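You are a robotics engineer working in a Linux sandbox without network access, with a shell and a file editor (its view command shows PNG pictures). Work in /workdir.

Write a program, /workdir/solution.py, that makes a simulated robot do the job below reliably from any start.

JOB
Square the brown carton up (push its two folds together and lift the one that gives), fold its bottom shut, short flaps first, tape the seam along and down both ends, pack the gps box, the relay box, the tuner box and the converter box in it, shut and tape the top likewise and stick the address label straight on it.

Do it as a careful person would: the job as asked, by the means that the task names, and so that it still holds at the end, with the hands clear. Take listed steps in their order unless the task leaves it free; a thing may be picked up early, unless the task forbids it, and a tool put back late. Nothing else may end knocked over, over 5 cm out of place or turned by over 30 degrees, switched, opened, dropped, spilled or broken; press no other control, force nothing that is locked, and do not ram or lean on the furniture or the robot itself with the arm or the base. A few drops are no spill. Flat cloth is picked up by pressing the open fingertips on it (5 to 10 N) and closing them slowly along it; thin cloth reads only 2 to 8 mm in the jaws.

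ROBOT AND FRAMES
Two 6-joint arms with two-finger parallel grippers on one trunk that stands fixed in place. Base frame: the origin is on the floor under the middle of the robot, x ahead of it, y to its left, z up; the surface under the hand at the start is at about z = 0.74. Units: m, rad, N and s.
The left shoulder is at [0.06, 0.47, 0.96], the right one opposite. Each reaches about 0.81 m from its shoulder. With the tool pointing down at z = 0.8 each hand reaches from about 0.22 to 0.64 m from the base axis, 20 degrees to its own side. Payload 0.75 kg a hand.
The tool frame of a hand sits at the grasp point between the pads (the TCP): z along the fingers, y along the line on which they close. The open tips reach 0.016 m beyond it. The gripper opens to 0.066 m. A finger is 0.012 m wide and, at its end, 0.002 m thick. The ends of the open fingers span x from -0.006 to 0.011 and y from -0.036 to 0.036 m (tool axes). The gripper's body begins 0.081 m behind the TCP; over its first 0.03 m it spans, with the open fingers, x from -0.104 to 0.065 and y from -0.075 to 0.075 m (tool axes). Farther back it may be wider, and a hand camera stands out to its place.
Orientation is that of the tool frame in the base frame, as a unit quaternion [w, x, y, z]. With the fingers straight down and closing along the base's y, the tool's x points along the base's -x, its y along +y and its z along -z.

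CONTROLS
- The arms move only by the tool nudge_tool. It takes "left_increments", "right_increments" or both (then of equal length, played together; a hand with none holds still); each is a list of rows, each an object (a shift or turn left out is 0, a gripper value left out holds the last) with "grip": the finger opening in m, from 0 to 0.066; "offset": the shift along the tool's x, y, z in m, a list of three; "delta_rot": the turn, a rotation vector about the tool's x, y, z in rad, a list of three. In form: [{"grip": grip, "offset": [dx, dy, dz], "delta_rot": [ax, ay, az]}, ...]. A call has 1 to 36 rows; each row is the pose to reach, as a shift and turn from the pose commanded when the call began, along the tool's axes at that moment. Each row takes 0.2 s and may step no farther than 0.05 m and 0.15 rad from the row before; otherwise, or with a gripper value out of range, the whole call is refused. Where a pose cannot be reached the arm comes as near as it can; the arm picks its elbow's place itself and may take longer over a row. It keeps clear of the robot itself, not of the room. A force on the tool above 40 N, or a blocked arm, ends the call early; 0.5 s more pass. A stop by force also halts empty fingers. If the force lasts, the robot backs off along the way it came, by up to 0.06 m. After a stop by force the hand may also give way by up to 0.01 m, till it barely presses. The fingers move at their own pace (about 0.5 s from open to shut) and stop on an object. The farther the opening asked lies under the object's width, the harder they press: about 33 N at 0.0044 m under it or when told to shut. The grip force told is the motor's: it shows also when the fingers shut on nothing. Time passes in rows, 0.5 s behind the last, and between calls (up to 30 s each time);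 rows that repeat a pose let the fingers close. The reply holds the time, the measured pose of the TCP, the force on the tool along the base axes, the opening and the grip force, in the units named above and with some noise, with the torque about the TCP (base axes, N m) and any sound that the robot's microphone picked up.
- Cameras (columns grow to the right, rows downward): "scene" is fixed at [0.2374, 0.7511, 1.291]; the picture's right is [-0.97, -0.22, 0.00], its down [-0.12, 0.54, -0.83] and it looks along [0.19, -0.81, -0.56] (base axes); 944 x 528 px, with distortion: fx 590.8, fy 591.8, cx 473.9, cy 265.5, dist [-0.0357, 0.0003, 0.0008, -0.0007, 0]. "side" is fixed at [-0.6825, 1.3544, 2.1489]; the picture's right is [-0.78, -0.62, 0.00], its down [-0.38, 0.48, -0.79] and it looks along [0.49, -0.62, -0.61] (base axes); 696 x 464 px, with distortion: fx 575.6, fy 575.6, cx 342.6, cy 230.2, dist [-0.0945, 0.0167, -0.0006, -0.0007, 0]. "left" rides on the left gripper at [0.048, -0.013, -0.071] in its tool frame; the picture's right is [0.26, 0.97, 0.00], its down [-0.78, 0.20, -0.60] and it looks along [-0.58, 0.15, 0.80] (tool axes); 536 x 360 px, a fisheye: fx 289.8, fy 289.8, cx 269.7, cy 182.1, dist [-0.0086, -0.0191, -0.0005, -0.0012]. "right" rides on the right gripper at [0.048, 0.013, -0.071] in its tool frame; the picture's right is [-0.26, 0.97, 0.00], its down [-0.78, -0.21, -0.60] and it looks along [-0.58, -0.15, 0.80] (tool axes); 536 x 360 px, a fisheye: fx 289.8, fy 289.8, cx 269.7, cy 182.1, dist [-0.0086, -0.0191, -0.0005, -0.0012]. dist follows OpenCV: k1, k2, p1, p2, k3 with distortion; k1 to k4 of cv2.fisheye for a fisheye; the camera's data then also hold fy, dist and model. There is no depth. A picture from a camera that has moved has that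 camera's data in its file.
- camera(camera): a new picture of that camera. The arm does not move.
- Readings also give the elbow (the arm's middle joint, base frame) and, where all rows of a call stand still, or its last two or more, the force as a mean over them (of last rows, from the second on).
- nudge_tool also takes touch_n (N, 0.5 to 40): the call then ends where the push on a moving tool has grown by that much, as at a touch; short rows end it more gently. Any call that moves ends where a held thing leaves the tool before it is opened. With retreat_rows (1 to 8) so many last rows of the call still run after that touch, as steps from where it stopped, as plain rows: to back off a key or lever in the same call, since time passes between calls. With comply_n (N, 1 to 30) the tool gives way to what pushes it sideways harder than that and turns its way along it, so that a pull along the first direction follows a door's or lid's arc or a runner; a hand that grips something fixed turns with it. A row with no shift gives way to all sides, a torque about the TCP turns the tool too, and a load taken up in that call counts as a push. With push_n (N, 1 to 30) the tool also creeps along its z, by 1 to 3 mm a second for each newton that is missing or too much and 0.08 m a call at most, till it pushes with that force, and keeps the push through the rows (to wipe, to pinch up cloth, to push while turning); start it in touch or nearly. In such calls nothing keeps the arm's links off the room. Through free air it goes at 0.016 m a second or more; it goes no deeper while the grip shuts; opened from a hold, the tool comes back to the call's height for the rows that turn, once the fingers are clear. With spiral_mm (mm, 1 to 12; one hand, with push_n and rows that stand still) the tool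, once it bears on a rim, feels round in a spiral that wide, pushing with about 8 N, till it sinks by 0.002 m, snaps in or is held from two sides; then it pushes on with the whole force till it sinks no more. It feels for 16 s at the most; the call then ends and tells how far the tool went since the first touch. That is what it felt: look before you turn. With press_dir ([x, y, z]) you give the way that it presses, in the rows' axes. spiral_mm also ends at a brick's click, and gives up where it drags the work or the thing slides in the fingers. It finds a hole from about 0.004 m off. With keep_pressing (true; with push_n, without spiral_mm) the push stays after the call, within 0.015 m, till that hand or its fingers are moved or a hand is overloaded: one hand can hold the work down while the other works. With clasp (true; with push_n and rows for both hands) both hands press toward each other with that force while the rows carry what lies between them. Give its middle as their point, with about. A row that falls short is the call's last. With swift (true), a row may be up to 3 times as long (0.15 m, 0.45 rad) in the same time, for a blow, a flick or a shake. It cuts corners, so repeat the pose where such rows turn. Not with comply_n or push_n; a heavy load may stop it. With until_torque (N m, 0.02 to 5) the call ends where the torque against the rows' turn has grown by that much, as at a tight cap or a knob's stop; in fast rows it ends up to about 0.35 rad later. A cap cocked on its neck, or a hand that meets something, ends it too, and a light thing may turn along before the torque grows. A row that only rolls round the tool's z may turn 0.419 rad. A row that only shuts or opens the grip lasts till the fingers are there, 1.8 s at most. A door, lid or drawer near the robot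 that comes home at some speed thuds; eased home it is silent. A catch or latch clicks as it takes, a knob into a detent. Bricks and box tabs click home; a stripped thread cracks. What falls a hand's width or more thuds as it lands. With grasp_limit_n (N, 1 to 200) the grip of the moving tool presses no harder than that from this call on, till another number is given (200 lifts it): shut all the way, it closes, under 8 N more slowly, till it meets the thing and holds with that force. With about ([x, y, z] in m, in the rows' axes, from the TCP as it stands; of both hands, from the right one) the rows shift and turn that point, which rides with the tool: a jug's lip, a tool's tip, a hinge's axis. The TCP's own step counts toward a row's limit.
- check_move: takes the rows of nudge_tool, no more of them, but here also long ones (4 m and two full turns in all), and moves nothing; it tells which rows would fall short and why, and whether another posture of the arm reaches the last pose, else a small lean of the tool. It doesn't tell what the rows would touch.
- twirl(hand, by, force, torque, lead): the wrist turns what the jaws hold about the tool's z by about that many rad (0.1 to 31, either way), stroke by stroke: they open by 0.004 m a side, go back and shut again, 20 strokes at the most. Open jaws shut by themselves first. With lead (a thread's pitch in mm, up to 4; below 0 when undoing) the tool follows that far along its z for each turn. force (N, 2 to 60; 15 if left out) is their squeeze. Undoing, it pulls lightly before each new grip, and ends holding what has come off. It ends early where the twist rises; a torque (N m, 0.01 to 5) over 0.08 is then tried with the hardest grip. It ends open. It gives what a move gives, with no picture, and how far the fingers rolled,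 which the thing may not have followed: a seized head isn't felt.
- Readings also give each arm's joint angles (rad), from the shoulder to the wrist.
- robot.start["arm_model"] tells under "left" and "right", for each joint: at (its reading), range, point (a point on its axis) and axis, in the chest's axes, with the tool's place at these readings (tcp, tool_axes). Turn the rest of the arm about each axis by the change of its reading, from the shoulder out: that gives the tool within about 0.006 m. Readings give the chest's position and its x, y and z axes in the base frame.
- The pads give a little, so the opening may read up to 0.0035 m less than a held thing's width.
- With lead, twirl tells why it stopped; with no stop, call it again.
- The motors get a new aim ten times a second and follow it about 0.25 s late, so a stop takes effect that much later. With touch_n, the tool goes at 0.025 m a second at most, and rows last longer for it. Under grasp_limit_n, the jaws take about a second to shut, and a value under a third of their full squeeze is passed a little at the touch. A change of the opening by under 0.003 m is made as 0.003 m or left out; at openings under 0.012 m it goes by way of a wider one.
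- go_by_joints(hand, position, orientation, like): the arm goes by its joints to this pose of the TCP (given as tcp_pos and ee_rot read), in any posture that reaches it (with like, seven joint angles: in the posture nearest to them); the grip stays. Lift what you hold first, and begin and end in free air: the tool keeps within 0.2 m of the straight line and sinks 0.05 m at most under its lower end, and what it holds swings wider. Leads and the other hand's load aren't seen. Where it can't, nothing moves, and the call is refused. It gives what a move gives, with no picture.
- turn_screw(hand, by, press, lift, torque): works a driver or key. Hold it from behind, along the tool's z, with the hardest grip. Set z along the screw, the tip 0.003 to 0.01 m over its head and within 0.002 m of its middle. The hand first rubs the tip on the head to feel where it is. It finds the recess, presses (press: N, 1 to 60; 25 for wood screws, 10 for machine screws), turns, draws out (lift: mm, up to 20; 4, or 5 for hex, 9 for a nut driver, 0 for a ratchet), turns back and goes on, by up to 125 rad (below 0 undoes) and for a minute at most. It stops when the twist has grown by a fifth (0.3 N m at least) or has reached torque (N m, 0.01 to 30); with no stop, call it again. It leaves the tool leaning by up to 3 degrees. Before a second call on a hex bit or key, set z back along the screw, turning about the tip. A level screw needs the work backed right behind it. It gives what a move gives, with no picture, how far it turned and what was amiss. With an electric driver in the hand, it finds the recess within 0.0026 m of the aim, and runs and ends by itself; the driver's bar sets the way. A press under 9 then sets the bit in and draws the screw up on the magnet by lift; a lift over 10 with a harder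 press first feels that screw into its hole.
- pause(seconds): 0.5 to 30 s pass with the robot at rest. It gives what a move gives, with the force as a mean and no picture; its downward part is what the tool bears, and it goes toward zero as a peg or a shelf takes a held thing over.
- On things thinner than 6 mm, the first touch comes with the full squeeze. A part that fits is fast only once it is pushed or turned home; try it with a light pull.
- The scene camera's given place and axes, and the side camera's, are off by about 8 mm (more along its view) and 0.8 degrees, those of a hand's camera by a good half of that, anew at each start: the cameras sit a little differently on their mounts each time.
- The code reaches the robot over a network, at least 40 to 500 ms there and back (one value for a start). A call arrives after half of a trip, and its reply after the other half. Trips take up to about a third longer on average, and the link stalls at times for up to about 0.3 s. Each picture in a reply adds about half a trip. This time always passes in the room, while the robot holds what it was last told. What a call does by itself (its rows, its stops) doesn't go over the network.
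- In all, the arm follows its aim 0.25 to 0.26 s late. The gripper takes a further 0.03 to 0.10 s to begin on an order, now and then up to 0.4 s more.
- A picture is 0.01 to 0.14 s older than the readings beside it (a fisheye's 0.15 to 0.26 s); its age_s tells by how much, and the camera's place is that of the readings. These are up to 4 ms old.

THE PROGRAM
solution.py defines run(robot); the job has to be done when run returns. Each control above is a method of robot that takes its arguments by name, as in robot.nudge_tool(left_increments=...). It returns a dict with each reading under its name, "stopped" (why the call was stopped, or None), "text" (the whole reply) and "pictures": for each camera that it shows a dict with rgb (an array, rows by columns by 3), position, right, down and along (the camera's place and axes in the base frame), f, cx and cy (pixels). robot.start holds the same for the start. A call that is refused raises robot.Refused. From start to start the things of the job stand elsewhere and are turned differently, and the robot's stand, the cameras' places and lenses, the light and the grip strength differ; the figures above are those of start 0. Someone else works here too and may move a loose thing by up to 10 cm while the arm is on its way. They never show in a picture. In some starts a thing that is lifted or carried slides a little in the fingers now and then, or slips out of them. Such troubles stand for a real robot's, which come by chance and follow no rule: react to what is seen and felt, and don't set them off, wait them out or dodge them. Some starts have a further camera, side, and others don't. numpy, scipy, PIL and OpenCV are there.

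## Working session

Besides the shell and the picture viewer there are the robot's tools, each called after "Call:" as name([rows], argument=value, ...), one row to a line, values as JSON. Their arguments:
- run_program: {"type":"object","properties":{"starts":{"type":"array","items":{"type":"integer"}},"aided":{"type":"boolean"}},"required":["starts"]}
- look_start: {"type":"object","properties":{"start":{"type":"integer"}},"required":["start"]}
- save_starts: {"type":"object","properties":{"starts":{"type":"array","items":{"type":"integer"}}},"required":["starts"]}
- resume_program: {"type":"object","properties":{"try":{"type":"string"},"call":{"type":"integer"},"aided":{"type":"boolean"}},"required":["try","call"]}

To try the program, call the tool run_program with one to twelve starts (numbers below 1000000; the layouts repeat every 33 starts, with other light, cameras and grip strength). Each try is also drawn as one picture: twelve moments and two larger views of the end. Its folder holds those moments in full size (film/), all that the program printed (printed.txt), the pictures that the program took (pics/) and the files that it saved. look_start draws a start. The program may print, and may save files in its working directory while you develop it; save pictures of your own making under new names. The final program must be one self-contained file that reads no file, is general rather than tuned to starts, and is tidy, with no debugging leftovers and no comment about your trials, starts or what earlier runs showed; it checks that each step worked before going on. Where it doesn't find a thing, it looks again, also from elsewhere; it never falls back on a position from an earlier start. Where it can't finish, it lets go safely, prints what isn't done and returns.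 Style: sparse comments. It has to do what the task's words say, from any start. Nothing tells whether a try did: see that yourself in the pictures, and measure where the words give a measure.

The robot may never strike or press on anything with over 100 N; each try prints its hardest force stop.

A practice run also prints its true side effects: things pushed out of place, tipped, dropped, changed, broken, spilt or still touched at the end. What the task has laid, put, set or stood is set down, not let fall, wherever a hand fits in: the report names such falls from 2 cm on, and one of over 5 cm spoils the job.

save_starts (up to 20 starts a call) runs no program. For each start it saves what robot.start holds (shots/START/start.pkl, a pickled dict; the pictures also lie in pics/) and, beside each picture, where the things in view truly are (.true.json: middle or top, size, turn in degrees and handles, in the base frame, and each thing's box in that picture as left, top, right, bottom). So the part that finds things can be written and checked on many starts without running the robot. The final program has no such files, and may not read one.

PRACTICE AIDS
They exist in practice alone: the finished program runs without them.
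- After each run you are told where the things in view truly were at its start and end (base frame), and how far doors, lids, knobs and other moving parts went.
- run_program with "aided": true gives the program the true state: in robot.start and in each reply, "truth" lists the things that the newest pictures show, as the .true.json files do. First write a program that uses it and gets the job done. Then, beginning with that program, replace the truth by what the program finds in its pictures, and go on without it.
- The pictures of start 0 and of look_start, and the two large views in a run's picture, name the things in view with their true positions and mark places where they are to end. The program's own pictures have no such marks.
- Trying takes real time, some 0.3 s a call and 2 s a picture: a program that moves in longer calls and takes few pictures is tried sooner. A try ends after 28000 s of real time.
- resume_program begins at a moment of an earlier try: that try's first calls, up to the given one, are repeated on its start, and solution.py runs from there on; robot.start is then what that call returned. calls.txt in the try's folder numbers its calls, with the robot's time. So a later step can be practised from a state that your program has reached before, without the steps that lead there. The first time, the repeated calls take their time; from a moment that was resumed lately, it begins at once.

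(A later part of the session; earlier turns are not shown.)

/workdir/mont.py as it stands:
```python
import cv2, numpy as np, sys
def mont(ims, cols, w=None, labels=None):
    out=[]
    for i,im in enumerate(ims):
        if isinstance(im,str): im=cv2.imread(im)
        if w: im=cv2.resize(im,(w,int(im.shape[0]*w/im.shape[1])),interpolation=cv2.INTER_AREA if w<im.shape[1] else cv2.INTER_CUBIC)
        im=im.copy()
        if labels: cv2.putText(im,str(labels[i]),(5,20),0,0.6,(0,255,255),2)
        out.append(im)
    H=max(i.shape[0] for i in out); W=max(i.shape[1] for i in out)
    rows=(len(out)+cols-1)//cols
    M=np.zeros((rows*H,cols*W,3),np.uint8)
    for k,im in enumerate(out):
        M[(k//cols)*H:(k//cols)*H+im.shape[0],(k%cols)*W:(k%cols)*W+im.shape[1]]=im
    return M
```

View /workdir/v/m0.png

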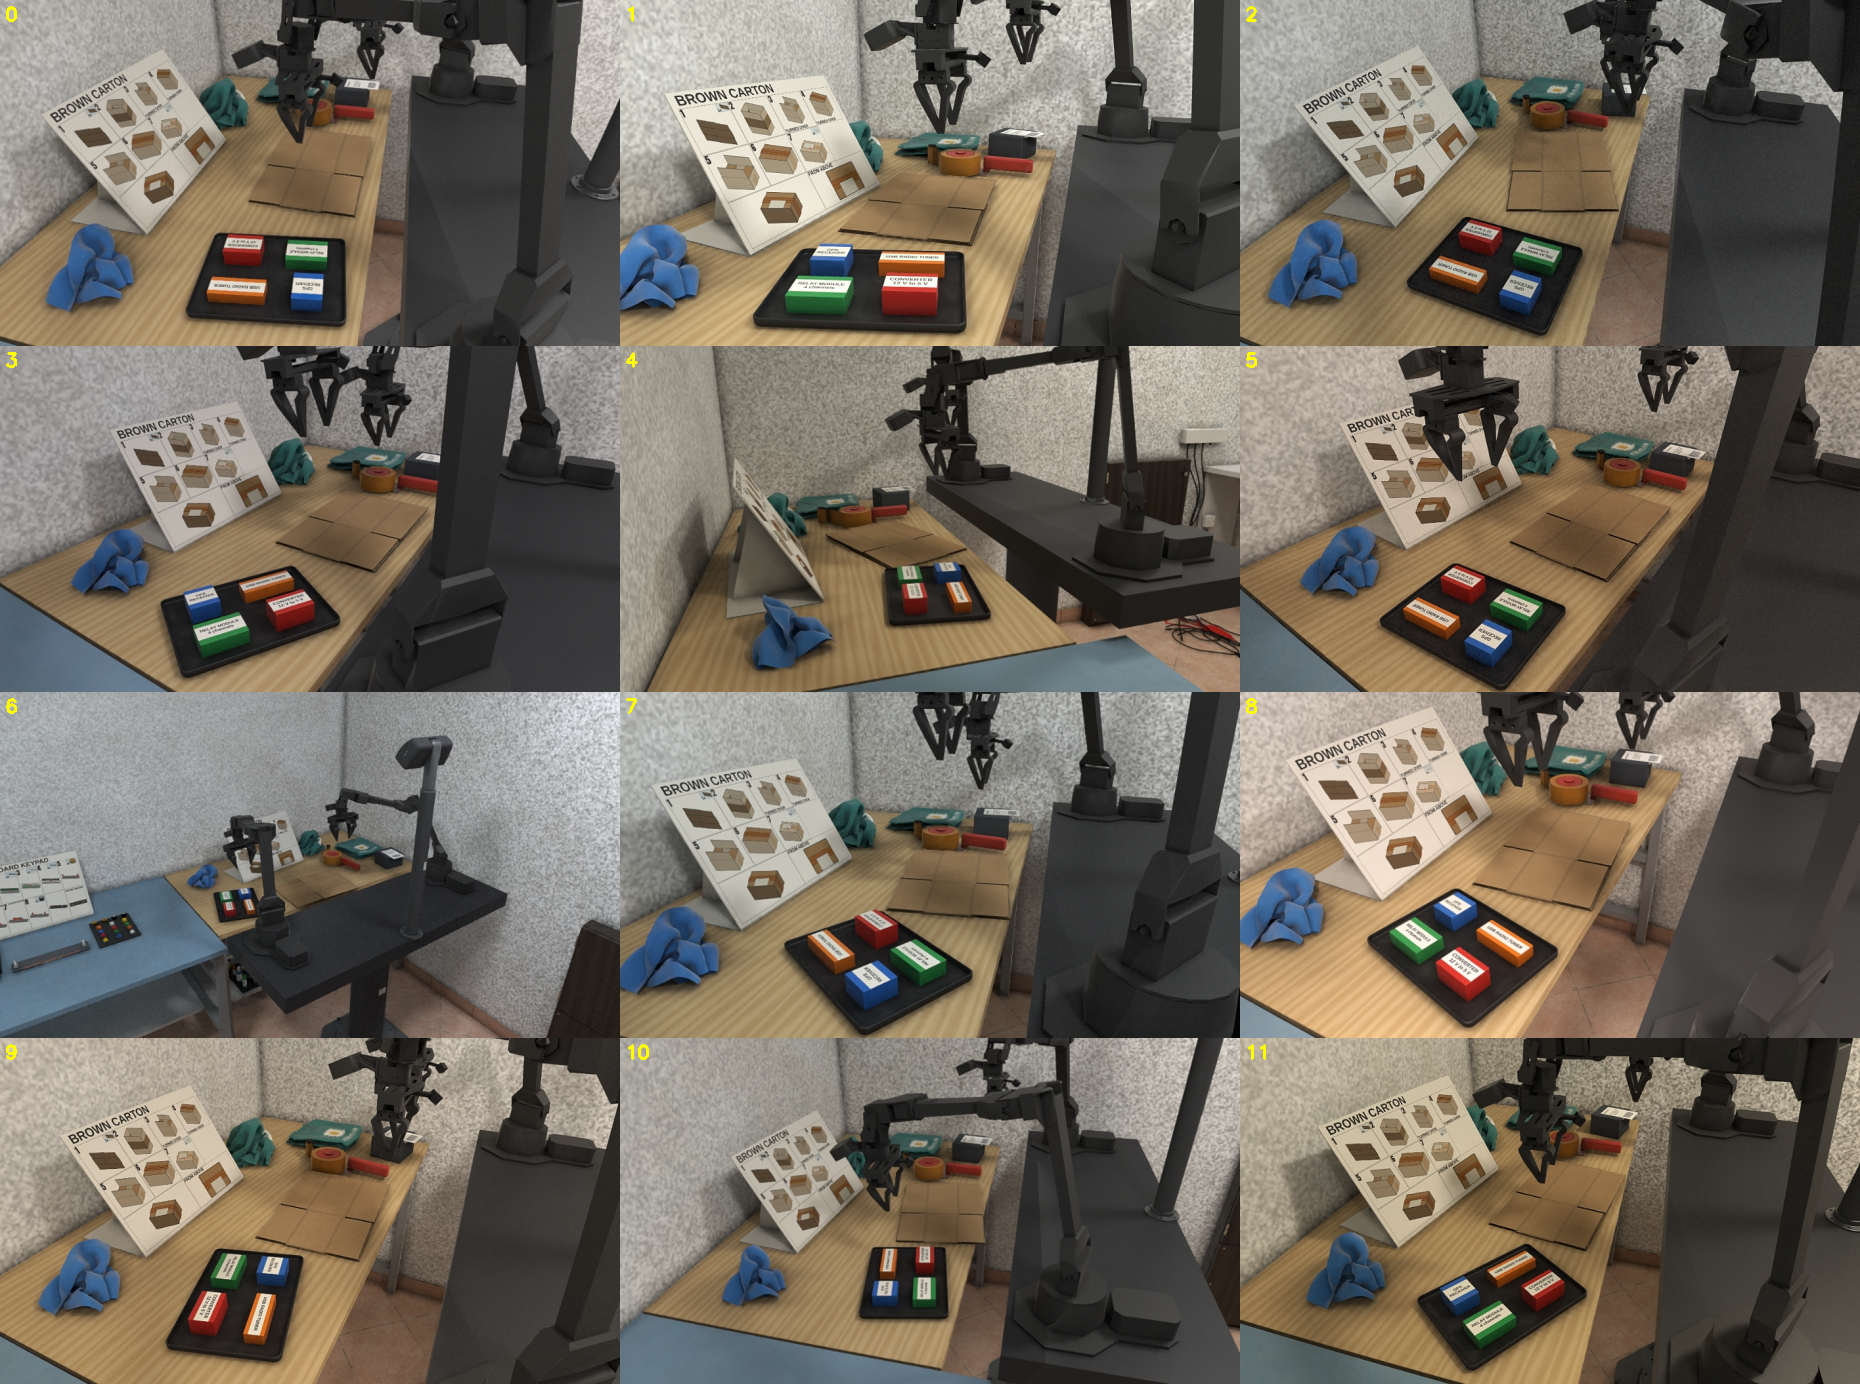

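View /workdir/v/m1.png

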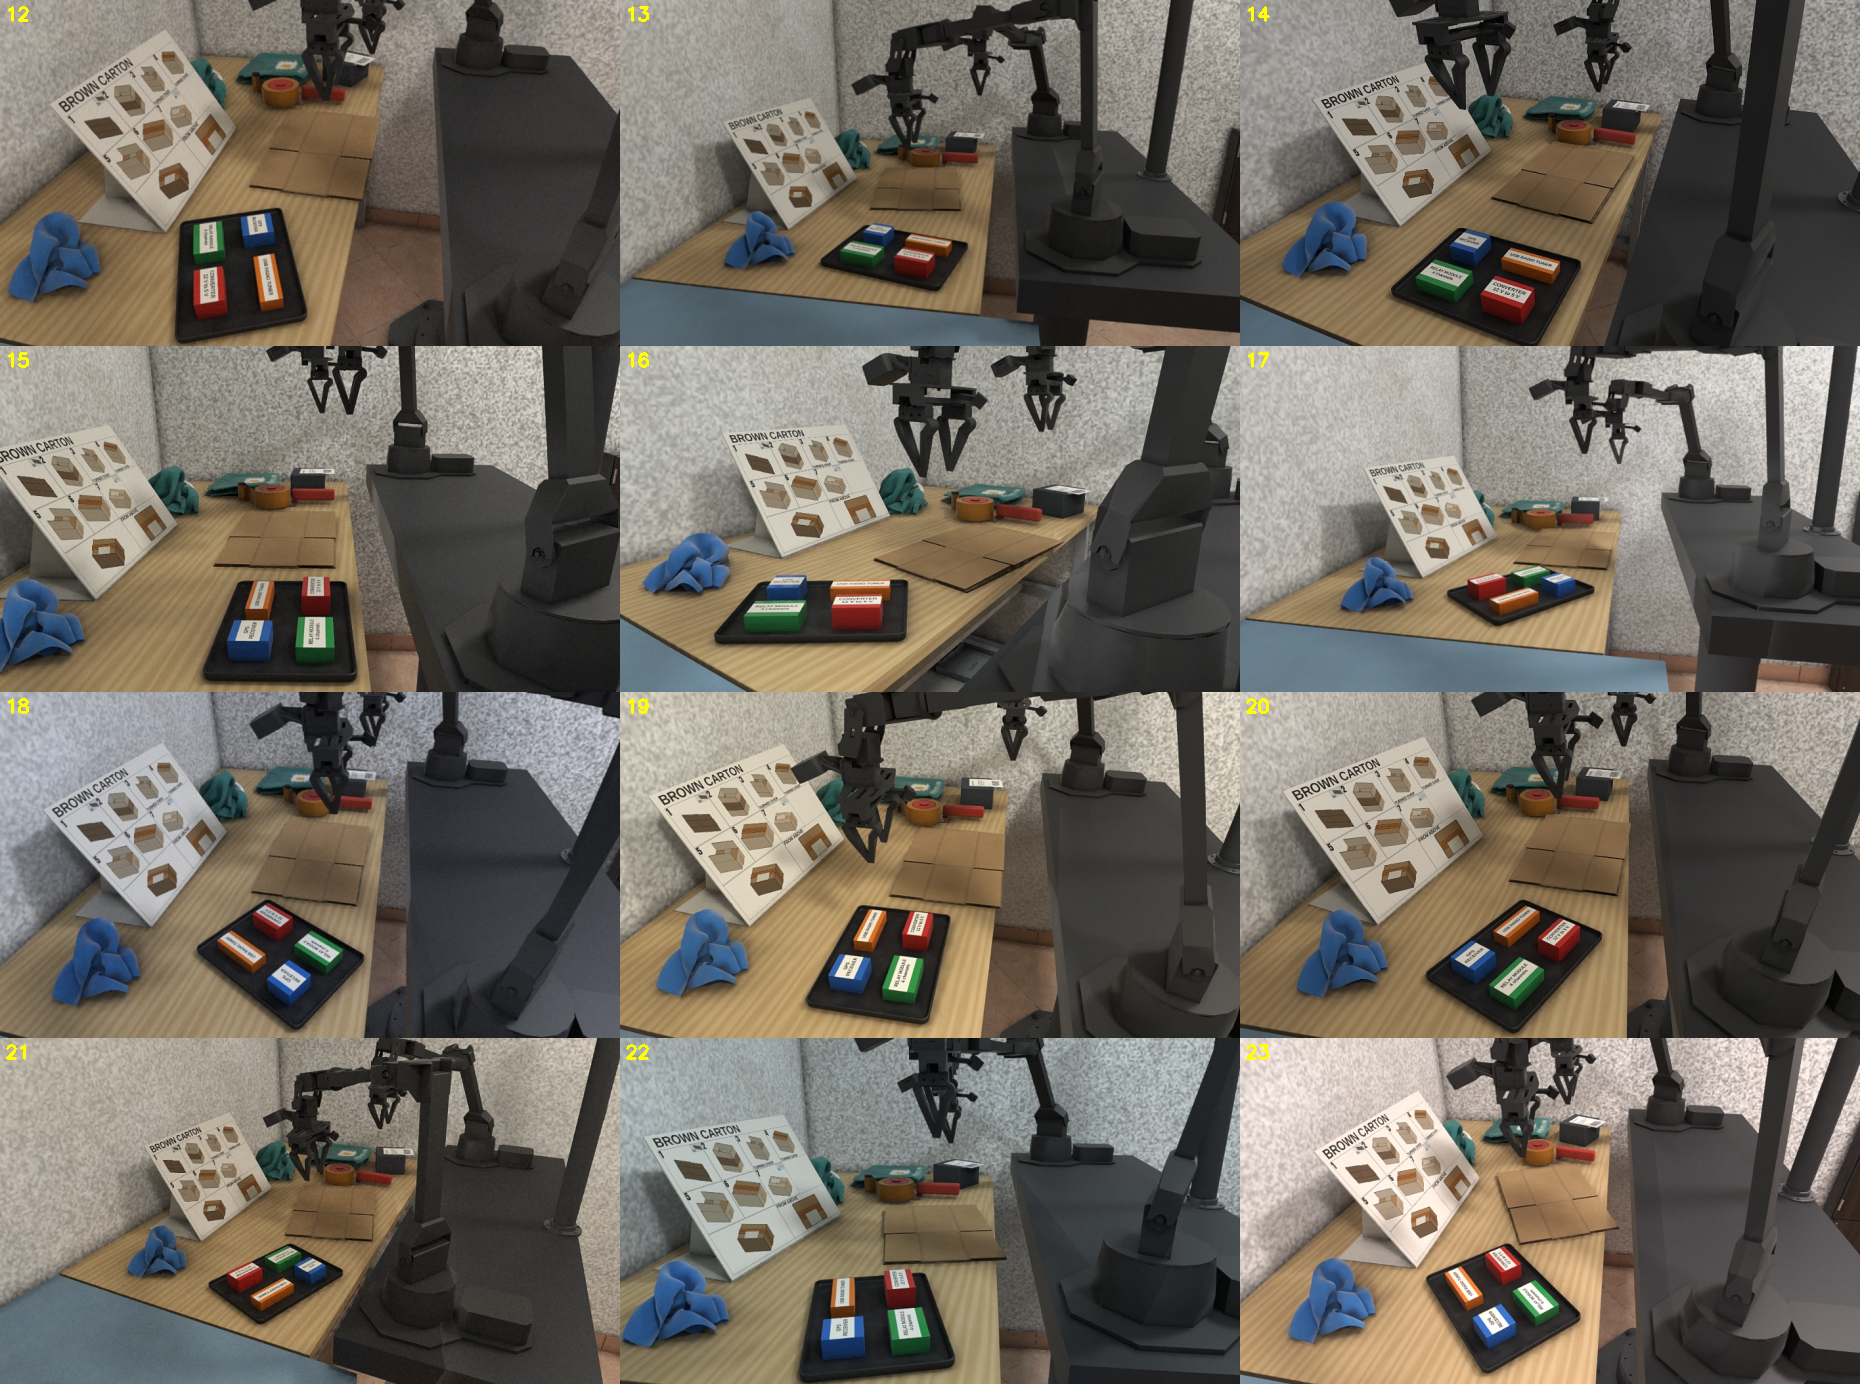

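```bash
cd /workdir; python3 -c "
import json
for i in [1,2,7,9,30,10,13]:
    for c in ['scene','left','right','side']:
        try: d=json.load(open(f'shots/{i}/pics/000_{c}.true.json'))
        except: continue
        for t in d['things']:
            if 'gun' in t['name'] or 'cloth' in t['name']: print(i,c,t)
names=set()
for i in range(33):
    for c in ['scene','left','right','side']:
        try: d=json.load(open(f'shots/{i}/pics/000_{c}.true.json'))
        except: continue
        for t in d['things']: names.add(t['name'])
print(names)
for i in range(33):
    import os
    d=json.load(open(f'shots/{i}/pics/000_scene.json')); print(i,d['position'],d['f'],d['cx'],os.path.exists(f'shots/{i}/pics/000_side.json'), json.load(open(f'shots/{i}/pics/000_left.json'))['f'], json.load(open(f'shots/{i}/pics/000_left.json'))['cx'])
"
python3 -c "
import cv2
a=cv2.imread('/workdir/shots/1/pics/000_scene.png'); print(a.shape)
b=cv2.resize(a[100:400,50:420],None,fx=3.5,fy=3.5,interpolation=cv2.INTER_CUBIC)
cv2.imwrite('/workdir/v/a.png',b)
b=cv2.resize(a[170:300,440:700],None,fx=5,fy=5,interpolation=cv2.INTER_CUBIC)
cv2.imwrite('/workdir/v/b.png',b)
"
```

```text
1 scene {'name': 'red tape gun', 'centre': [0.431, -0.304, 0.769], 'size': [0.307, 0.125, 0.058], 'yaw': -2.0, 'tilt': 0, 'foot_top_z': [0.74, 0.798], 'handles': [[0.337, -0.318, 0.769]], 'box': [469, 220, 630, 270]}
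1 left {'name': 'red tape gun', 'centre': [0.431, -0.304, 0.769], 'size': [0.307, 0.125, 0.058], 'yaw': -2.0, 'tilt': 0, 'foot_top_z': [0.74, 0.798], 'handles': [[0.337, -0.318, 0.769]], 'box': [-41, 50, -11, 133]}
1 right {'name': 'red tape gun', 'centre': [0.431, -0.304, 0.769], 'size': [0.307, 0.125, 0.058], 'yaw': -2.0, 'tilt': 0, 'foot_top_z': [0.74, 0.798], 'handles': [[0.337, -0.318, 0.769]], 'box': [97, 83, 208, 255]}
1 side {'name': 'red tape gun', 'centre': [0.431, -0.304, 0.769], 'size': [0.307, 0.125, 0.058], 'yaw': -2.0, 'tilt': 0, 'foot_top_z': [0.74, 0.798], 'handles': [[0.337, -0.318, 0.769]], 'box': [234, 165, 325, 199]}
2 scene {'name': 'red tape gun', 'centre': [0.544, -0.408, 0.769], 'size': [0.307, 0.125, 0.058], 'yaw': -6.0, 'tilt': 0, 'foot_top_z': [0.74, 0.798], 'handles': [[0.449, -0.417, 0.769]], 'box': [430, 144, 561, 198]}
2 left {'name': 'red tape gun', 'centre': [0.544, -0.408, 0.769], 'size': [0.307, 0.125, 0.058], 'yaw': -6.0, 'tilt': 0, 'foot_top_z': [0.74, 0.798], 'handles': [[0.449, -0.417, 0.769]], 'box': [-21, 85, 9, 135]}
2 right {'name': 'red tape gun', 'centre': [0.544, -0.408, 0.769], 'size': [0.307, 0.125, 0.058], 'yaw': -6.0, 'tilt': 0, 'foot_top_z': [0.74, 0.798], 'handles': [[0.449, -0.417, 0.769]], 'box': [114, 114, 226, 288]}
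2 side {'name': 'red tape gun', 'centre': [0.544, -0.408, 0.769], 'size': [0.307, 0.125, 0.058], 'yaw': -6.0, 'tilt': 0, 'foot_top_z': [0.74, 0.798], 'handles': [[0.449, -0.417, 0.769]], 'box': [218, 169, 311, 201]}
7 scene {'name': 'red tape gun', 'centre': [0.448, -0.29, 0.769], 'size': [0.307, 0.125, 0.058], 'yaw': -8.0, 'tilt': 0, 'foot_top_z': [0.74, 0.798], 'handles': [[0.353, -0.293, 0.769]], 'box': [448, 195, 589, 244]}
7 left {'name': 'red tape gun', 'centre': [0.448, -0.29, 0.769], 'size': [0.307, 0.125, 0.058], 'yaw': -8.0, 'tilt': 0, 'foot_top_z': [0.74, 0.798], 'handles': [[0.353, -0.293, 0.769]], 'box': [-38, -40, 70, 141]}
7 right {'name': 'red tape gun', 'centre': [0.448, -0.29, 0.769], 'size': [0.307, 0.125, 0.058], 'yaw': -8.0, 'tilt': 0, 'foot_top_z': [0.74, 0.798], 'handles': [[0.353, -0.293, 0.769]], 'box': [78, 46, 205, 260]}
7 side {'name': 'red tape gun', 'centre': [0.448, -0.29, 0.769], 'size': [0.307, 0.125, 0.058], 'yaw': -8.0, 'tilt': 0, 'foot_top_z': [0.74, 0.798], 'handles': [[0.353, -0.293, 0.769]], 'box': [331, 177, 380, 203]}
9 scene {'name': 'red tape gun', 'centre': [0.559, -0.29, 0.769], 'size': [0.307, 0.125, 0.058], 'yaw': -7.0, 'tilt': 0, 'foot_top_z': [0.74, 0.798], 'handles': [[0.464, -0.297, 0.769]], 'box': [466, 154, 593, 212]}
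9 left {'name': 'red tape gun', 'centre': [0.559, -0.29, 0.769], 'size': [0.307, 0.125, 0.058], 'yaw': -7.0, 'tilt': 0, 'foot_top_z': [0.74, 0.798], 'handles': [[0.464, -0.297, 0.769]], 'box': [-34, 42, 38, 161]}
9 right {'name': 'red tape gun', 'centre': [0.559, -0.29, 0.769], 'size': [0.307, 0.125, 0.058], 'yaw': -7.0, 'tilt': 0, 'foot_top_z': [0.74, 0.798], 'handles': [[0.464, -0.297, 0.769]], 'box': [161, 103, 250, 263]}
9 side {'name': 'red tape gun', 'centre': [0.559, -0.29, 0.769], 'size': [0.307, 0.125, 0.058], 'yaw': -7.0, 'tilt': 0, 'foot_top_z': [0.74, 0.798], 'handles': [[0.464, -0.297, 0.769]], 'box': [176, 117, 298, 173]}
30 scene {'name': 'red tape gun', 'centre': [0.413, -0.374, 0.769], 'size': [0.307, 0.125, 0.058], 'yaw': 0.0, 'tilt': 0, 'foot_top_z': [0.74, 0.798], 'handles': [[0.319, -0.391, 0.769]], 'box': [427, 178, 571, 225]}
30 left {'name': 'red tape gun', 'centre': [0.413, -0.374, 0.769], 'size': [0.307, 0.125, 0.058], 'yaw': 0.0, 'tilt': 0, 'foot_top_z': [0.74, 0.798], 'handles': [[0.319, -0.391, 0.769]], 'box': [-41, -54, 69, 134]}
30 right {'name': 'red tape gun', 'centre': [0.413, -0.374, 0.769], 'size': [0.307, 0.125, 0.058], 'yaw': 0.0, 'tilt': 0, 'foot_top_z': [0.74, 0.798], 'handles': [[0.319, -0.391, 0.769]], 'box': [57, 70, 172, 266]}
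30 side {'name': 'red tape gun', 'centre': [0.413, -0.374, 0.769], 'size': [0.307, 0.125, 0.058], 'yaw': 0.0, 'tilt': 0, 'foot_top_z': [0.74, 0.798], 'handles': [[0.319, -0.391, 0.769]], 'box': [342, 180, 404, 207]}
10 scene {'name': 'blue cloth', 'centre': [0.78, 0.425, 0.762], 'corners': [[0.726, 0.395, 0.757], [0.827, 0.326, 0.741], [0.829, 0.497, 0.741], [0.7, 0.465, 0.749]], 'top_z': 0.819, 'own_corners': [[0.7, 0.465, 0.749], [0.725, 0.435, 0.741], [0.827, 0.326, 0.741], [0.773, 0.508, 0.746]], 'lies_open': 0.21, 'box': [155, 316, 253, 409]}
10 left {'name': 'blue cloth', 'centre': [0.78, 0.425, 0.762], 'corners': [[0.726, 0.395, 0.757], [0.827, 0.326, 0.741], [0.829, 0.497, 0.741], [0.7, 0.465, 0.749]], 'top_z': 0.819, 'own_corners': [[0.7, 0.465, 0.749], [0.725, 0.435, 0.741], [0.827, 0.326, 0.741], [0.773, 0.508, 0.746]], 'lies_open': 0.21, 'box': [211, 246, 326, 326]}
10 right {'name': 'blue cloth', 'centre': [0.78, 0.425, 0.762], 'corners': [[0.726, 0.395, 0.757], [0.827, 0.326, 0.741], [0.829, 0.497, 0.741], [0.7, 0.465, 0.749]], 'top_z': 0.819, 'own_corners': [[0.7, 0.465, 0.749], [0.725, 0.435, 0.741], [0.827, 0.326, 0.741], [0.773, 0.508, 0.746]], 'lies_open': 0.21, 'box': [484, 186, 519, 239]}
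10 side {'name': 'blue cloth', 'centre': [0.78, 0.425, 0.762], 'corners': [[0.726, 0.395, 0.757], [0.827, 0.326, 0.741], [0.829, 0.497, 0.741], [0.7, 0.465, 0.749]], 'top_z': 0.819, 'own_corners': [[0.7, 0.465, 0.749], [0.725, 0.435, 0.741], [0.827, 0.326, 0.741], [0.773, 0.508, 0.746]], 'lies_open': 0.21, 'box': [157, 251, 206, 308]}
13 scene {'name': 'blue cloth', 'centre': [0.73, 0.425, 0.762], 'corners': [[0.676, 0.395, 0.757], [0.777, 0.326, 0.741], [0.779, 0.497, 0.741], [0.65, 0.465, 0.749]], 'top_z': 0.819, 'own_corners': [[0.65, 0.465, 0.749], [0.675, 0.435, 0.741], [0.777, 0.326, 0.741], [0.723, 0.507, 0.746]], 'lies_open': 0.21, 'box': [158, 322, 267, 411]}
13 left {'name': 'blue cloth', 'centre': [0.73, 0.425, 0.762], 'corners': [[0.676, 0.395, 0.757], [0.777, 0.326, 0.741], [0.779, 0.497, 0.741], [0.65, 0.465, 0.749]], 'top_z': 0.819, 'own_corners': [[0.65, 0.465, 0.749], [0.675, 0.435, 0.741], [0.777, 0.326, 0.741], [0.723, 0.507, 0.746]], 'lies_open': 0.21, 'box': [196, 223, 304, 305]}
13 right {'name': 'blue cloth', 'centre': [0.73, 0.425, 0.762], 'corners': [[0.676, 0.395, 0.757], [0.777, 0.326, 0.741], [0.779, 0.497, 0.741], [0.65, 0.465, 0.749]], 'top_z': 0.819, 'own_corners': [[0.65, 0.465, 0.749], [0.675, 0.435, 0.741], [0.777, 0.326, 0.741], [0.723, 0.507, 0.746]], 'lies_open': 0.21, 'box': [479, 215, 504, 242]}
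13 side {'name': 'blue cloth', 'centre': [0.73, 0.425, 0.762], 'corners': [[0.676, 0.395, 0.757], [0.777, 0.326, 0.741], [0.779, 0.497, 0.741], [0.65, 0.465, 0.749]], 'top_z': 0.819, 'own_corners': [[0.65, 0.465, 0.749], [0.675, 0.435, 0.741], [0.777, 0.326, 0.741], [0.723, 0.507, 0.746]], 'lies_open': 0.21, 'box': [105, 216, 168, 286]}
{'converter box', 'brown carton right bottom flap', 'brown carton left bottom flap', 'blue cloth', 'relay box', 'tuner box', 'brown carton front top flap', 'brown carton back wall', 'brown carton', 'black order tray', 'brown carton left top flap', 'address label', 'brown carton left wall', 'brown carton back top flap', 'gps box', 'brown carton back bottom flap', 'brown carton inside', 'red tape gun', 'brown carton front bottom flap'}
0 [0.2374, 0.7511, 1.291] 590.8 473.9 True 289.8 269.7
1 [0.1597, 0.8379, 1.0824] 680.7 473.9 True 289.8 269.7
2 [0.2291, 0.6532, 1.2852] 580.3 473.9 True 289.8 269.7
3 [0.0138, 0.7906, 1.2092] 627.8 473.9 True 289.8 269.7
4 [0.6926, 1.1762, 1.1586] 680.7 473.9 True 289.8 269.7
5 [0.0129, 0.751, 1.259] 616.3 473.9 True 289.8 269.7
6 [-1.1828, 1.1833, 1.816] 680.7 473.9 True 289.8 269.7
7 [0.171, 0.8458, 1.1354] 633.4 473.9 True 289.8 269.7
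8 [0.1332, 0.7717, 1.2664] 678.3 473.9 True 289.8 269.7
9 [0.2026, 0.7649, 1.2828] 597.3 473.9 True 289.8 269.7
10 [0.1712, 1.161, 1.4283] 680.7 473.9 True 289.8 269.7
11 [0.2422, 0.8492, 1.3238] 609.6 473.9 True 289.8 269.7
12 [0.2767, 0.8515, 1.304] 655.2 473.9 True 289.8 269.7
13 [0.2199, 1.2465, 1.2099] 680.7 473.9 True 289.8 269.7
14 [0.1245, 0.7877, 1.2085] 594.9 473.9 True 289.8 269.7
15 [0.2915, 0.8527, 1.104] 663.3 473.9 True 289.8 269.7
16 [0.0258, 0.8225, 1.0615] 680.7 473.9 True 289.8 269.7
17 [0.3048, 1.2664, 1.1269] 680.7 473.9 True 289.8 269.7
18 [0.2467, 0.8019, 1.2956] 574.1 473.9 True 289.8 269.7
19 [0.2916, 0.8614, 1.2553] 608.0 473.9 True 289.8 269.7
20 [0.2844, 0.913, 1.2713] 641.4 473.9 True 289.8 269.7
21 [-0.0403, 1.1541, 1.3629] 680.7 473.9 True 289.8 269.7
22 [0.2656, 0.9724, 1.1027] 676.5 473.9 True 289.8 269.7
23 [0.2431, 0.8503, 1.2852] 572.5 473.9 True 289.8 269.7
24 [0.0302, 0.7742, 1.2437] 680.7 473.9 True 289.8 269.7
25 [0.02, 0.8338, 1.2032] 641.2 473.9 True 289.8 269.7
26 [0.1443, 0.8803, 1.1384] 631.5 473.9 True 289.8 269.7
27 [0.0538, 0.878, 1.1265] 642.1 473.9 True 289.8 269.7
28 [-0.1868, 0.5043, 1.2739] 680.7 473.9 True 289.8 269.7
29 [0.0307, 0.7274, 1.2248] 680.7 473.9 True 289.8 269.7
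30 [0.3123, 0.7713, 1.2248] 600.6 473.9 True 289.8 269.7
31 [0.2913, 0.8628, 1.2717] 575.9 473.9 True 289.8 269.7
32 [0.0681, 1.2141, 1.2157] 680.7 473.9 True 289.8 269.7
(528, 944, 3)
```

```bash
cd /workdir; cat > lib0.py <<'E'
import numpy as np, cv2
from scipy.spatial.transform import Rotation as Rot
np.set_printoptions(precision=4, suppress=True, linewidth=200)
def q2R(q): return Rot.from_quat([q[1],q[2],q[3],q[0]]).as_matrix()
def R2q(R):
    q=Rot.from_matrix(R).as_quat(); return [float(q[3]),float(q[0]),float(q[1]),float(q[2])]
def rv(v): return Rot.from_rotvec(np.asarray(v,float)).as_matrix()
def logR(R): return Rot.from_matrix(R).as_rotvec()
def Rz(d): return rv([0,0,np.radians(d)])
def Ry(d): return rv([0,np.radians(d),0])
def Rx(d): return rv([np.radians(d),0,0])
DOWN=np.diag([-1.,1,-1])
A=lambda *a: np.array(a,float)
class Bot:
    def __init__(s,robot):
        s.r=robot; s.last=robot.start
        s.cmd={h:s.meas(h) for h in ('left','right')}
    def meas(s,h): return np.array(s.last[h+'_tcp_pos']), q2R(s.last[h+'_ee_rot'])
    def move(s,step=0.03,rstep=0.12,hold=1,verbose=True,opts={},**tg):
        n=1
        for h,(p,R,*g) in tg.items():
            p0,R0=s.cmd[h]
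            n=max(n,int(np.ceil(np.linalg.norm(p-p0)/step)),int(np.ceil(np.linalg.norm(logR(R0.T@R))/rstep)))
        path={h:[] for h in tg}
        for h,(p,R,*g) in tg.items():
            p0,R0=s.cmd[h]; w=logR(R0.T@R)
            for i in list(range(1,n+1))+[n]*hold: path[h].append((p0+(p-p0)*i/n,R0@rv(w*i/n),g[0] if g else None))
        N=n+hold
        for a in range(0,N,36):
            kw=dict(opts)
            for h in tg:
                p0,R0=s.cmd[h]; rows=[]
                for p,R,g in path[h][a:a+36]:
                    row={'offset':(R0.T@(p-p0)).tolist(),'delta_rot':logR(R0.T@R).tolist()}
                    if g is not None: row['grip']=g
                    rows.append(row)
                kw[h+'_increments']=rows
                s.cmd[h]=(p,R)
            s.last=s.r.nudge_tool(**kw)
            if s.last['stopped']:
                print('STOPPED',s.last['stopped'])
                for h in tg: s.cmd[h]=s.meas(h)
                break
        if verbose:
            for h in tg:
                p,R=s.meas(h); pc,Rc=s.cmd[h]
                print(h,'t',s.last['t'],'p',p,'err',(p-pc)*1000,'rerr',np.degrees(logR(R@Rc.T)),'F',s.last[h+'_ft_force'],'w',s.last[h+'_gripper_width'],list(s.last['pictures']))
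        return s.last
E
cat lib0.py > solution.py; cat >> solution.py <<'E'
def run(robot):
    b=Bot(robot)
    print(robot.start.get('truth'))
    r=b.move(left=(A(0.42,0.15,1.02),Ry(-20)@DOWN),right=(A(0.40,-0.33,0.98),Ry(30)@DOWN))
    print(r['text']); print(r.keys())
    r=robot.camera(camera='left'); print(r['text']); print(r.keys())
    robot.camera(camera='right')
    b.move(left=(A(0.58,0.08,0.93),Ry(-25)@DOWN),right=(A(0.45,-0.33,0.86),Ry(30)@DOWN))
    robot.camera(camera='left');robot.camera(camera='right')
    b.move(left=(A(0.58,-0.04,0.93),Ry(-25)@DOWN),right=(A(0.55,-0.33,0.86),Ry(30)@DOWN))
    robot.camera(camera='left');robot.camera(camera='right')
    b.move(left=(A(0.38,0.05,0.95),Ry(30)@DOWN),right=(A(0.35,-0.52,0.9),Ry(30)@DOWN))
    robot.camera(camera='left');robot.camera(camera='right')
    b.move(left=(A(0.42,0.14,0.80),Rz(-90)@Ry(-10)@DOWN),right=(A(0.48,-0.45,0.86),Rz(90)@DOWN))
    robot.camera(camera='left');robot.camera(camera='right');robot.camera(camera='scene');robot.camera(camera='side')
    r=robot.check_move(left_increments=[{'offset':[0,0,-0.9]}]); print(r)
E
```

```text
(no output)
```

Call:
run_program(starts=[0], aided=true)

```text
start 0: the program ran to its end; ended at 18 s after 18 calls; force stops 0; side effects: pc converter is still touched; picture: runs/003_start0/film.png
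truly, at the start (base frame, m): brown carton middle [0.408, -0.013, 0.742], turned -90.0 degrees; gps box middle [0.335, 0.333, 0.76], turned -81.0 degrees; brown carton inside top [0.363, -0.013, 0.818], turned -90.0 degrees; relay box middle [0.357, 0.245, 0.757], turned -81.0 degrees; tuner box middle [0.456, 0.355, 0.756], turned -81.0 degrees; converter box middle [0.477, 0.264, 0.762], turned -81.0 degrees; address label middle [0.342, -0.528, 0.815], turned -90.0 degrees; black order tray middle [0.409, 0.299, 0.747], turned -81.0 degrees; brown carton front bottom flap middle [0.319, -0.013, 0.742], turned to 0.0 degrees (shut 90.0, open 0.0); brown carton left wall middle [0.408, 0.022, 0.748], turned to 2.0 degrees (shut 90.0, open 0.0); brown carton left bottom flap middle [0.323, 0.022, 0.748], turned to 0.0 degrees (shut 90.0, open 0.0); brown carton back bottom flap middle [0.319, -0.163, 0.751], turned to 0.0 degrees (shut 90.0, open 0.0); brown carton left top flap middle [0.493, 0.022, 0.748], turned to 0.0 degrees (shut 90.0, open 0.0); brown carton back wall middle [0.408, -0.163, 0.751], turned to 178.0 degrees (shut 90.0, open 0.0); brown carton front top flap middle [0.497, -0.013, 0.742], turned to 0.0 degrees (shut 90.0, open 0.0); brown carton back top flap middle [0.497, -0.163, 0.751], turned to 0.0 degrees (shut 90.0, open 0.0)
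truly, at the end (base frame, m): brown carton middle [0.408, -0.013, 0.742], turned -90.0 degrees; gps box middle [0.335, 0.333, 0.76], turned -81.0 degrees; brown carton inside top [0.363, -0.013, 0.818], turned -90.0 degrees; relay box middle [0.357, 0.245, 0.757], turned -81.0 degrees; tuner box middle [0.456, 0.355, 0.756], turned -81.0 degrees; converter box middle [0.478, 0.264, 0.762], turned -81.0 degrees; address label middle [0.342, -0.528, 0.815], turned -90.0 degrees; black order tray middle [0.409, 0.299, 0.747], turned -81.0 degrees; label feeder middle [0.368, -0.528, 0.777], turned -90.0 degrees; red tape gun middle [0.438, -0.378, 0.769], turned 0.0 degrees; brown carton left wall middle [0.408, 0.022, 0.748], turned to 2.0 degrees (shut 90.0, open 0.0); folded teal t-shirt middle [0.593, -0.561, 0.771], turned -89.0 degrees; brown carton left top flap middle [0.493, 0.022, 0.748], turned to 0.0 degrees (shut 90.0, open 0.0); folded teal t-shirt middle [0.601, -0.556, 0.75], turned -91.0 degrees; brown carton left bottom flap middle [0.323, 0.022, 0.748], turned to 0.0 degrees (shut 90.0, open 0.0); brown carton right wall middle [0.408, -0.198, 0.744], turned to 2.0 degrees (shut 90.0, open 0.0)
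truly, parts that move: brown carton front bottom flap turns from 90 (shut) to 0 (open) degrees: 0 at the start, 0 to 0 on the way, 0 at the end; brown carton left wall turns from 90 (shut) to 0 (open) degrees: 2 at the start, 2 to 2 on the way, 2 at the end; brown carton left bottom flap turns from 90 (shut) to 0 (open) degrees: 0 at the start, 0 to 0 on the way, 0 at the end; brown carton back bottom flap turns from 90 (shut) to 0 (open) degrees: 0 at the start, 0 to 0 on the way, 0 at the end; brown carton left top flap turns from 90 (shut) to 0 (open) degrees: 0 at the start, 0 to 0 on the way, 0 at the end; brown carton back wall turns from 90 (shut) to 0 (open) degrees: 178 at the start, 178 to 178 on the way, 178 at the end; brown carton front top flap turns from 90 (shut) to 0 (open) degrees: 0 at the start, 0 to 0 on the way, 0 at the end; brown carton back top flap turns from 90 (shut) to 0 (open) degrees: 0 at the start, 0 to 0 on the way, 0 at the end
22, 0.101, 0.004], 'yaw': -90.0, 'tilt': 0, 'foot_top_z': [0.74, 0.743]}, {'name': 'gps box', 'centre': [0.335, 0.333, 0.76], 'size': [0.056, 0.052, 0.032], 'yaw': -81.0, 'tilt': 0, 'foot_top_z': [0.744, 0.776]}, {'name': 'brown carton inside', 'top': [0.363, -0.013, 0.818], 'size': [0.208, 0.138], 'yaw': -90.0}, {'name': 'relay box', 'centre': [0.357, 0.245, 0.757], 'size': [0.052, 0.078, 0.026], 'yaw': -81.0, 'tilt': 0, 'foot_top_z': [0.744, 0.77]}, {'name': 'tuner box', 'centre': [0.456, 0.355, 0.756], 'size': [0.036, 0.098, 0.024], 'yaw': -81.0, 'tilt': 0, 'foot_top_z': [0.744, 0.768]}, {'name': 'converter box', 'centre': [0.478, 0.264, 0.762], 'size': [0.046, 0.07, 0.036], 'yaw': -81.0, 'tilt': 0, 'foot_top_z': [0.744, 0.78]}, {'name': 'address label', 'centre': [0.342, -0.528, 0.815], 'size': [0.076, 0.114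, 0.0], 'yaw': -90.0, 'tilt': 0, 'foot_top_z': [0.814, 0.816]}, {'name': 'black order tray', 'centre': [0.409, 0.299, 0.747], 'size': [0.2, 0.27, 0.014], 'yaw': -81.0, 'tilt': 0, 'foot_top_z': [0.74, 0.754]}, {'name': 'label feeder', 'centre': [0.368, -0.528, 0.777], 'size': [0.12, 0.118, 0.075], 'yaw': -90.0, 'tilt': 0, 'foot_top_z': [0.74, 0.815]}, {'name': 'red tape gun', 'centre': [0.438, -0.378, 0.769], 'size': [0.307, 0.125, 0.058], 'yaw': 0.0, 'tilt': 0, 'foot_top_z': [0.74, 0.798], 'handles': [[0.344, -0.395, 0.769]]}, {'name': 'brown carton left wall', 'centre': [0.408, 0.022, 0.748], 'moves': 'turns', 'axis': [-1.0, 0.0, 0.0], 'pivot': [0.408, -0.053, 0.749], 'now': 2.0, 'shut_open': [90.0, 0.0]}, {'name': 'folded teal t-shirt', 'centre': [0.593, -0.561, 0.771], 'size': [0.215, 0.244, 0.021], 'yaw': -89.0, 'tilt': 0, 'foot_top_z': [0.761, 0.781]}, {'name': 'brown carton left top flap', 'centre': [0.493, 0.022, 0.748], 'handles': [[0.523, 0.022, 0.748]], 'moves': 'turns', 'axis': [0.0, 1.0, -0.03], 'pivot': [0.455, 0.022, 0.748], 'now': 0.0, 'shut_open': [90.0, 0.0]}, {'name': 'folded teal t-shirt', 'centre': [0.601, -0.556, 0.75], 'size': [0.215, 0.244, 0.021], 'yaw': -91.0, 'tilt': 0, 'foot_top_z': [0.738, 0.762]}, {'name': 'brown carton left bottom flap', 'centre': [0.323, 0.022, 0.748], 'handles': [[0.293, -0.002, 0.749]], 'moves': 'turns', 'axis': [0.0, -1.0, 0.03], 'pivot': [0.361, 0.022, 0.748], 'now': 0.0, 'shut_open': [90.0, 0.0]}, {'name': 'brown carton right wall', 'centre': [0.408, -0.198, 0.744], 'moves': 'turns', 'axis': [-1.0, 0.0, 0.0], 'pivot': [0.408, -0.123, 0.743], 'now': 2.0, 'shut_open': [90.0, 0.0]}], 'pictures': {}}
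```

```bash
cd /workdir; ls runs/003_start0 runs/003_start0/*/; cat runs/003_start0/calls.txt; cut -c1-400 runs/003_start0/printed.txt; python3 -c "
from mont import *
import glob
f=sorted(glob.glob('runs/003_start0/pics/*.png')); f=[x for x in f if '000_' not in x]; print(f)
cv2.imwrite('v/a.png',mont(f[:12],3,640,[x.split('/')[-1] for x in f]))"
```

```text
runs/003_start0:
calls.txt
film
film.png
pics
printed.txt
solution.py

runs/003_start0/film/:
00_0s.png
01_0s.png
02_6s.png
03_6s.png
04_11s.png
05_11s.png
06_16s.png
07_16s.png
08_17s.png
09_17s.png
10_18s.png
11_18s.png

runs/003_start0/pics/:
000_left.json
000_left.png
000_right.json
000_right.png
000_scene.json
000_scene.png
000_side.json
000_side.png
002_left.json
002_left.png
003_right.json
003_right.png
006_left.json
006_left.png
007_right.json
007_right.png
009_left.json
009_left.png
010_right.json
010_right.png
013_left.json
013_left.png
014_right.json
014_right.png
016_left.json
016_left.png
017_right.json
017_right.png
019_scene.json
019_scene.png
020_side.json
020_side.png
1 3.1 s nudge_tool
2 3.3 s camera
3 3.6 s camera
4 6.1 s nudge_tool
5 6.3 s camera
6 6.7 s camera
7 7.7 s nudge_tool
8 7.9 s camera
9 8.3 s camera
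10 11.3 s nudge_tool
11 11.5 s camera
12 11.9 s camera
13 15.9 s nudge_tool
14 16.1 s camera
15 16.5 s camera
16 16.8 s camera
17 17.1 s camera
18 17.5 s check_move
[{'name': 'brown carton', 'centre': [0.408, -0.013, 0.742], 'size': [0.22, 0.101, 0.004], 'yaw': -90.0, 'tilt': 0, 'foot_top_z': [0.74, 0.743]}, {'name': 'gps box', 'centre': [0.335, 0.333, 0.76], 'size': [0.056, 0.052, 0.032], 'yaw': -81.0, 'tilt': 0, 'foot_top_z': [0.744, 0.776]}, {'name': 'brown carton inside', 'top': [0.363, -0.013, 0.818], 'size': [0.208, 0.138], 'yaw': -90.0}, {'name': 'rela
left t 3.1 p [0.4189 0.1525 1.0182] err [-1.1  2.5 -1.8] rerr [0.4314 0.661  0.1924] F [-0.9, 3.0, -0.4] w 0.0659 []
right t 3.1 p [ 0.3984 -0.3323  0.9803] err [-1.6 -2.3  0.3] rerr [ 0.5239  0.2689 -0.2591] F [-4.9, -1.6, -1.1] w 0.0659 []
t: 3.1
left_tcp_pos: [0.4189, 0.1525, 1.0182]
left_ee_rot: [0.168, -0.001, 0.986, 0.004]
left_ft_force: [-0.9, 3.0, -0.4]
left_wrist_torque: [0.04, 0.11, 0.02]
left_gripper_width: 0.0659
left_gripper_force: 0.0
left_joint angles: [0.829, 0.258, 0.0, 1.405, -0.265, 1.262, 0.881]
left_elbow: [0.151, 0.3709, 1.2352]
right_tcp_pos: [0.3984, -0.3323, 0.9803]
right_ee_rot: [-0.261, 0.001, 0.965, 0.005]
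right_ft_force: [-4.9, -1.6, -1.1]
right_wrist_torque: [0.07, -0.11, -0.07]
right_gripper_width: 0.0659
right_gripper_force: 0.1
right_joint angles: [0.298, 0.379, 0.0, 1.408, 0.168, 1.857, 0.309]
right_elbow: [0.219, -0.4211, 1.2169]
left joints allow a turn about the tool's z of: [3.84, -2.094]
right joints allow a turn about the tool's z of: [2.618, -3.316]
chest position: [-0.0, 0.0001, 0.9599]
chest axes: [[1.0, 0.0, 0.0], [0.0, 1.0, 0.0], [0.0, 0.0, 1.0]]
dict_keys(['stopped', 'text', 't', 'left_tcp_pos', 'left_ee_rot', 'left_ft_force', 'left_wrist_torque', 'left_gripper_width', 'left_gripper_force', 'left_joint angles', 'left_elbow', 'right_tcp_pos', 'right_ee_rot', 'right_ft_force', 'right_wrist_torque', 'right_gripper_width', 'right_gripper_force', 'right_joint angles', 'right_elbow', "left joints allow a turn about the tool's z of", "right join
taken
dict_keys(['stopped', 'text', 'taken', 'truth', 'pictures'])
left t 6.1 p [0.5792 0.0786 0.93  ] err [-0.8 -1.4  0. ] rerr [ 0.2733  0.2903 -0.1741] F [-2.5, 3.0, 0.4] w 0.0659 []
right t 6.1 p [ 0.4457 -0.3279  0.8609] err [-4.3  2.1  0.9] rerr [ 0.4427  0.4901 -0.1186] F [-4.9, -1.9, 1.1] w 0.0659 []
left t 7.7 p [0.5795 0.0783 0.9313] err [ -0.5 118.3   1.3] rerr [ 0.0496  0.0419 -0.2238] F [-2.8, 1.4, 0.6] w 0.0659 []
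right t 7.7 p [ 0.4717 -0.3282  0.8591] err [-78.3   1.8  -0.9] rerr [ 0.6643  0.2689 -0.178 ] F [-5.3, -1.3, 0.6] w 0.0659 []
left t 11.3 p [0.3811 0.1676 0.9417] err [  1.1 117.6  -8.3] rerr [ 0.6342  0.6006 -0.2885] F [5.4, -4.5, -0.7] w 0.0659 []
right t 11.3 p [ 0.2768 -0.5162  0.8953] err [-73.2   3.8  -4.7] rerr [ 1.0256  0.4901 -0.1562] F [3.4, -0.4, -1.7] w 0.0659 []
left t 15.9 p [0.4192 0.2574 0.7986] err [ -0.8 117.4  -1.4] rerr [-0.0659  0.4987  0.1191] F [1.6, -0.3, 4.8] w 0.0655 []
right t 15.9 p [ 0.3994 -0.4466  0.8573] err [-80.6   3.4  -2.7] rerr [ 0.8104  0.6483 -0.3242] F [-2.7, 0.4, -0.2] w 0.0659 []
{'stopped': None, 'text': 'left hand would fall short: row 1 (row 1: joint 5 at its end (1 is at the shoulder); short by 0.467 m and 0.0 rad; no clear posture reaches the last pose from here)', 'left hand would fall short': 'row 1 (row 1: joint 5 at its end (1 is at the shoulder); short by 0.467 m and 0.0 rad; no clear posture reaches the last pose from here)', 'truth': [{'name': 'brown carton', '
['runs/003_start0/pics/002_left.png', 'runs/003_start0/pics/003_right.png', 'runs/003_start0/pics/006_left.png', 'runs/003_start0/pics/007_right.png', 'runs/003_start0/pics/009_left.png', 'runs/003_start0/pics/010_right.png', 'runs/003_start0/pics/013_left.png', 'runs/003_start0/pics/014_right.png', 'runs/003_start0/pics/016_left.png', 'runs/003_start0/pics/017_right.png', 'runs/003_start0/pics/019_scene.png', 'runs/003_start0/pics/020_side.png']
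```

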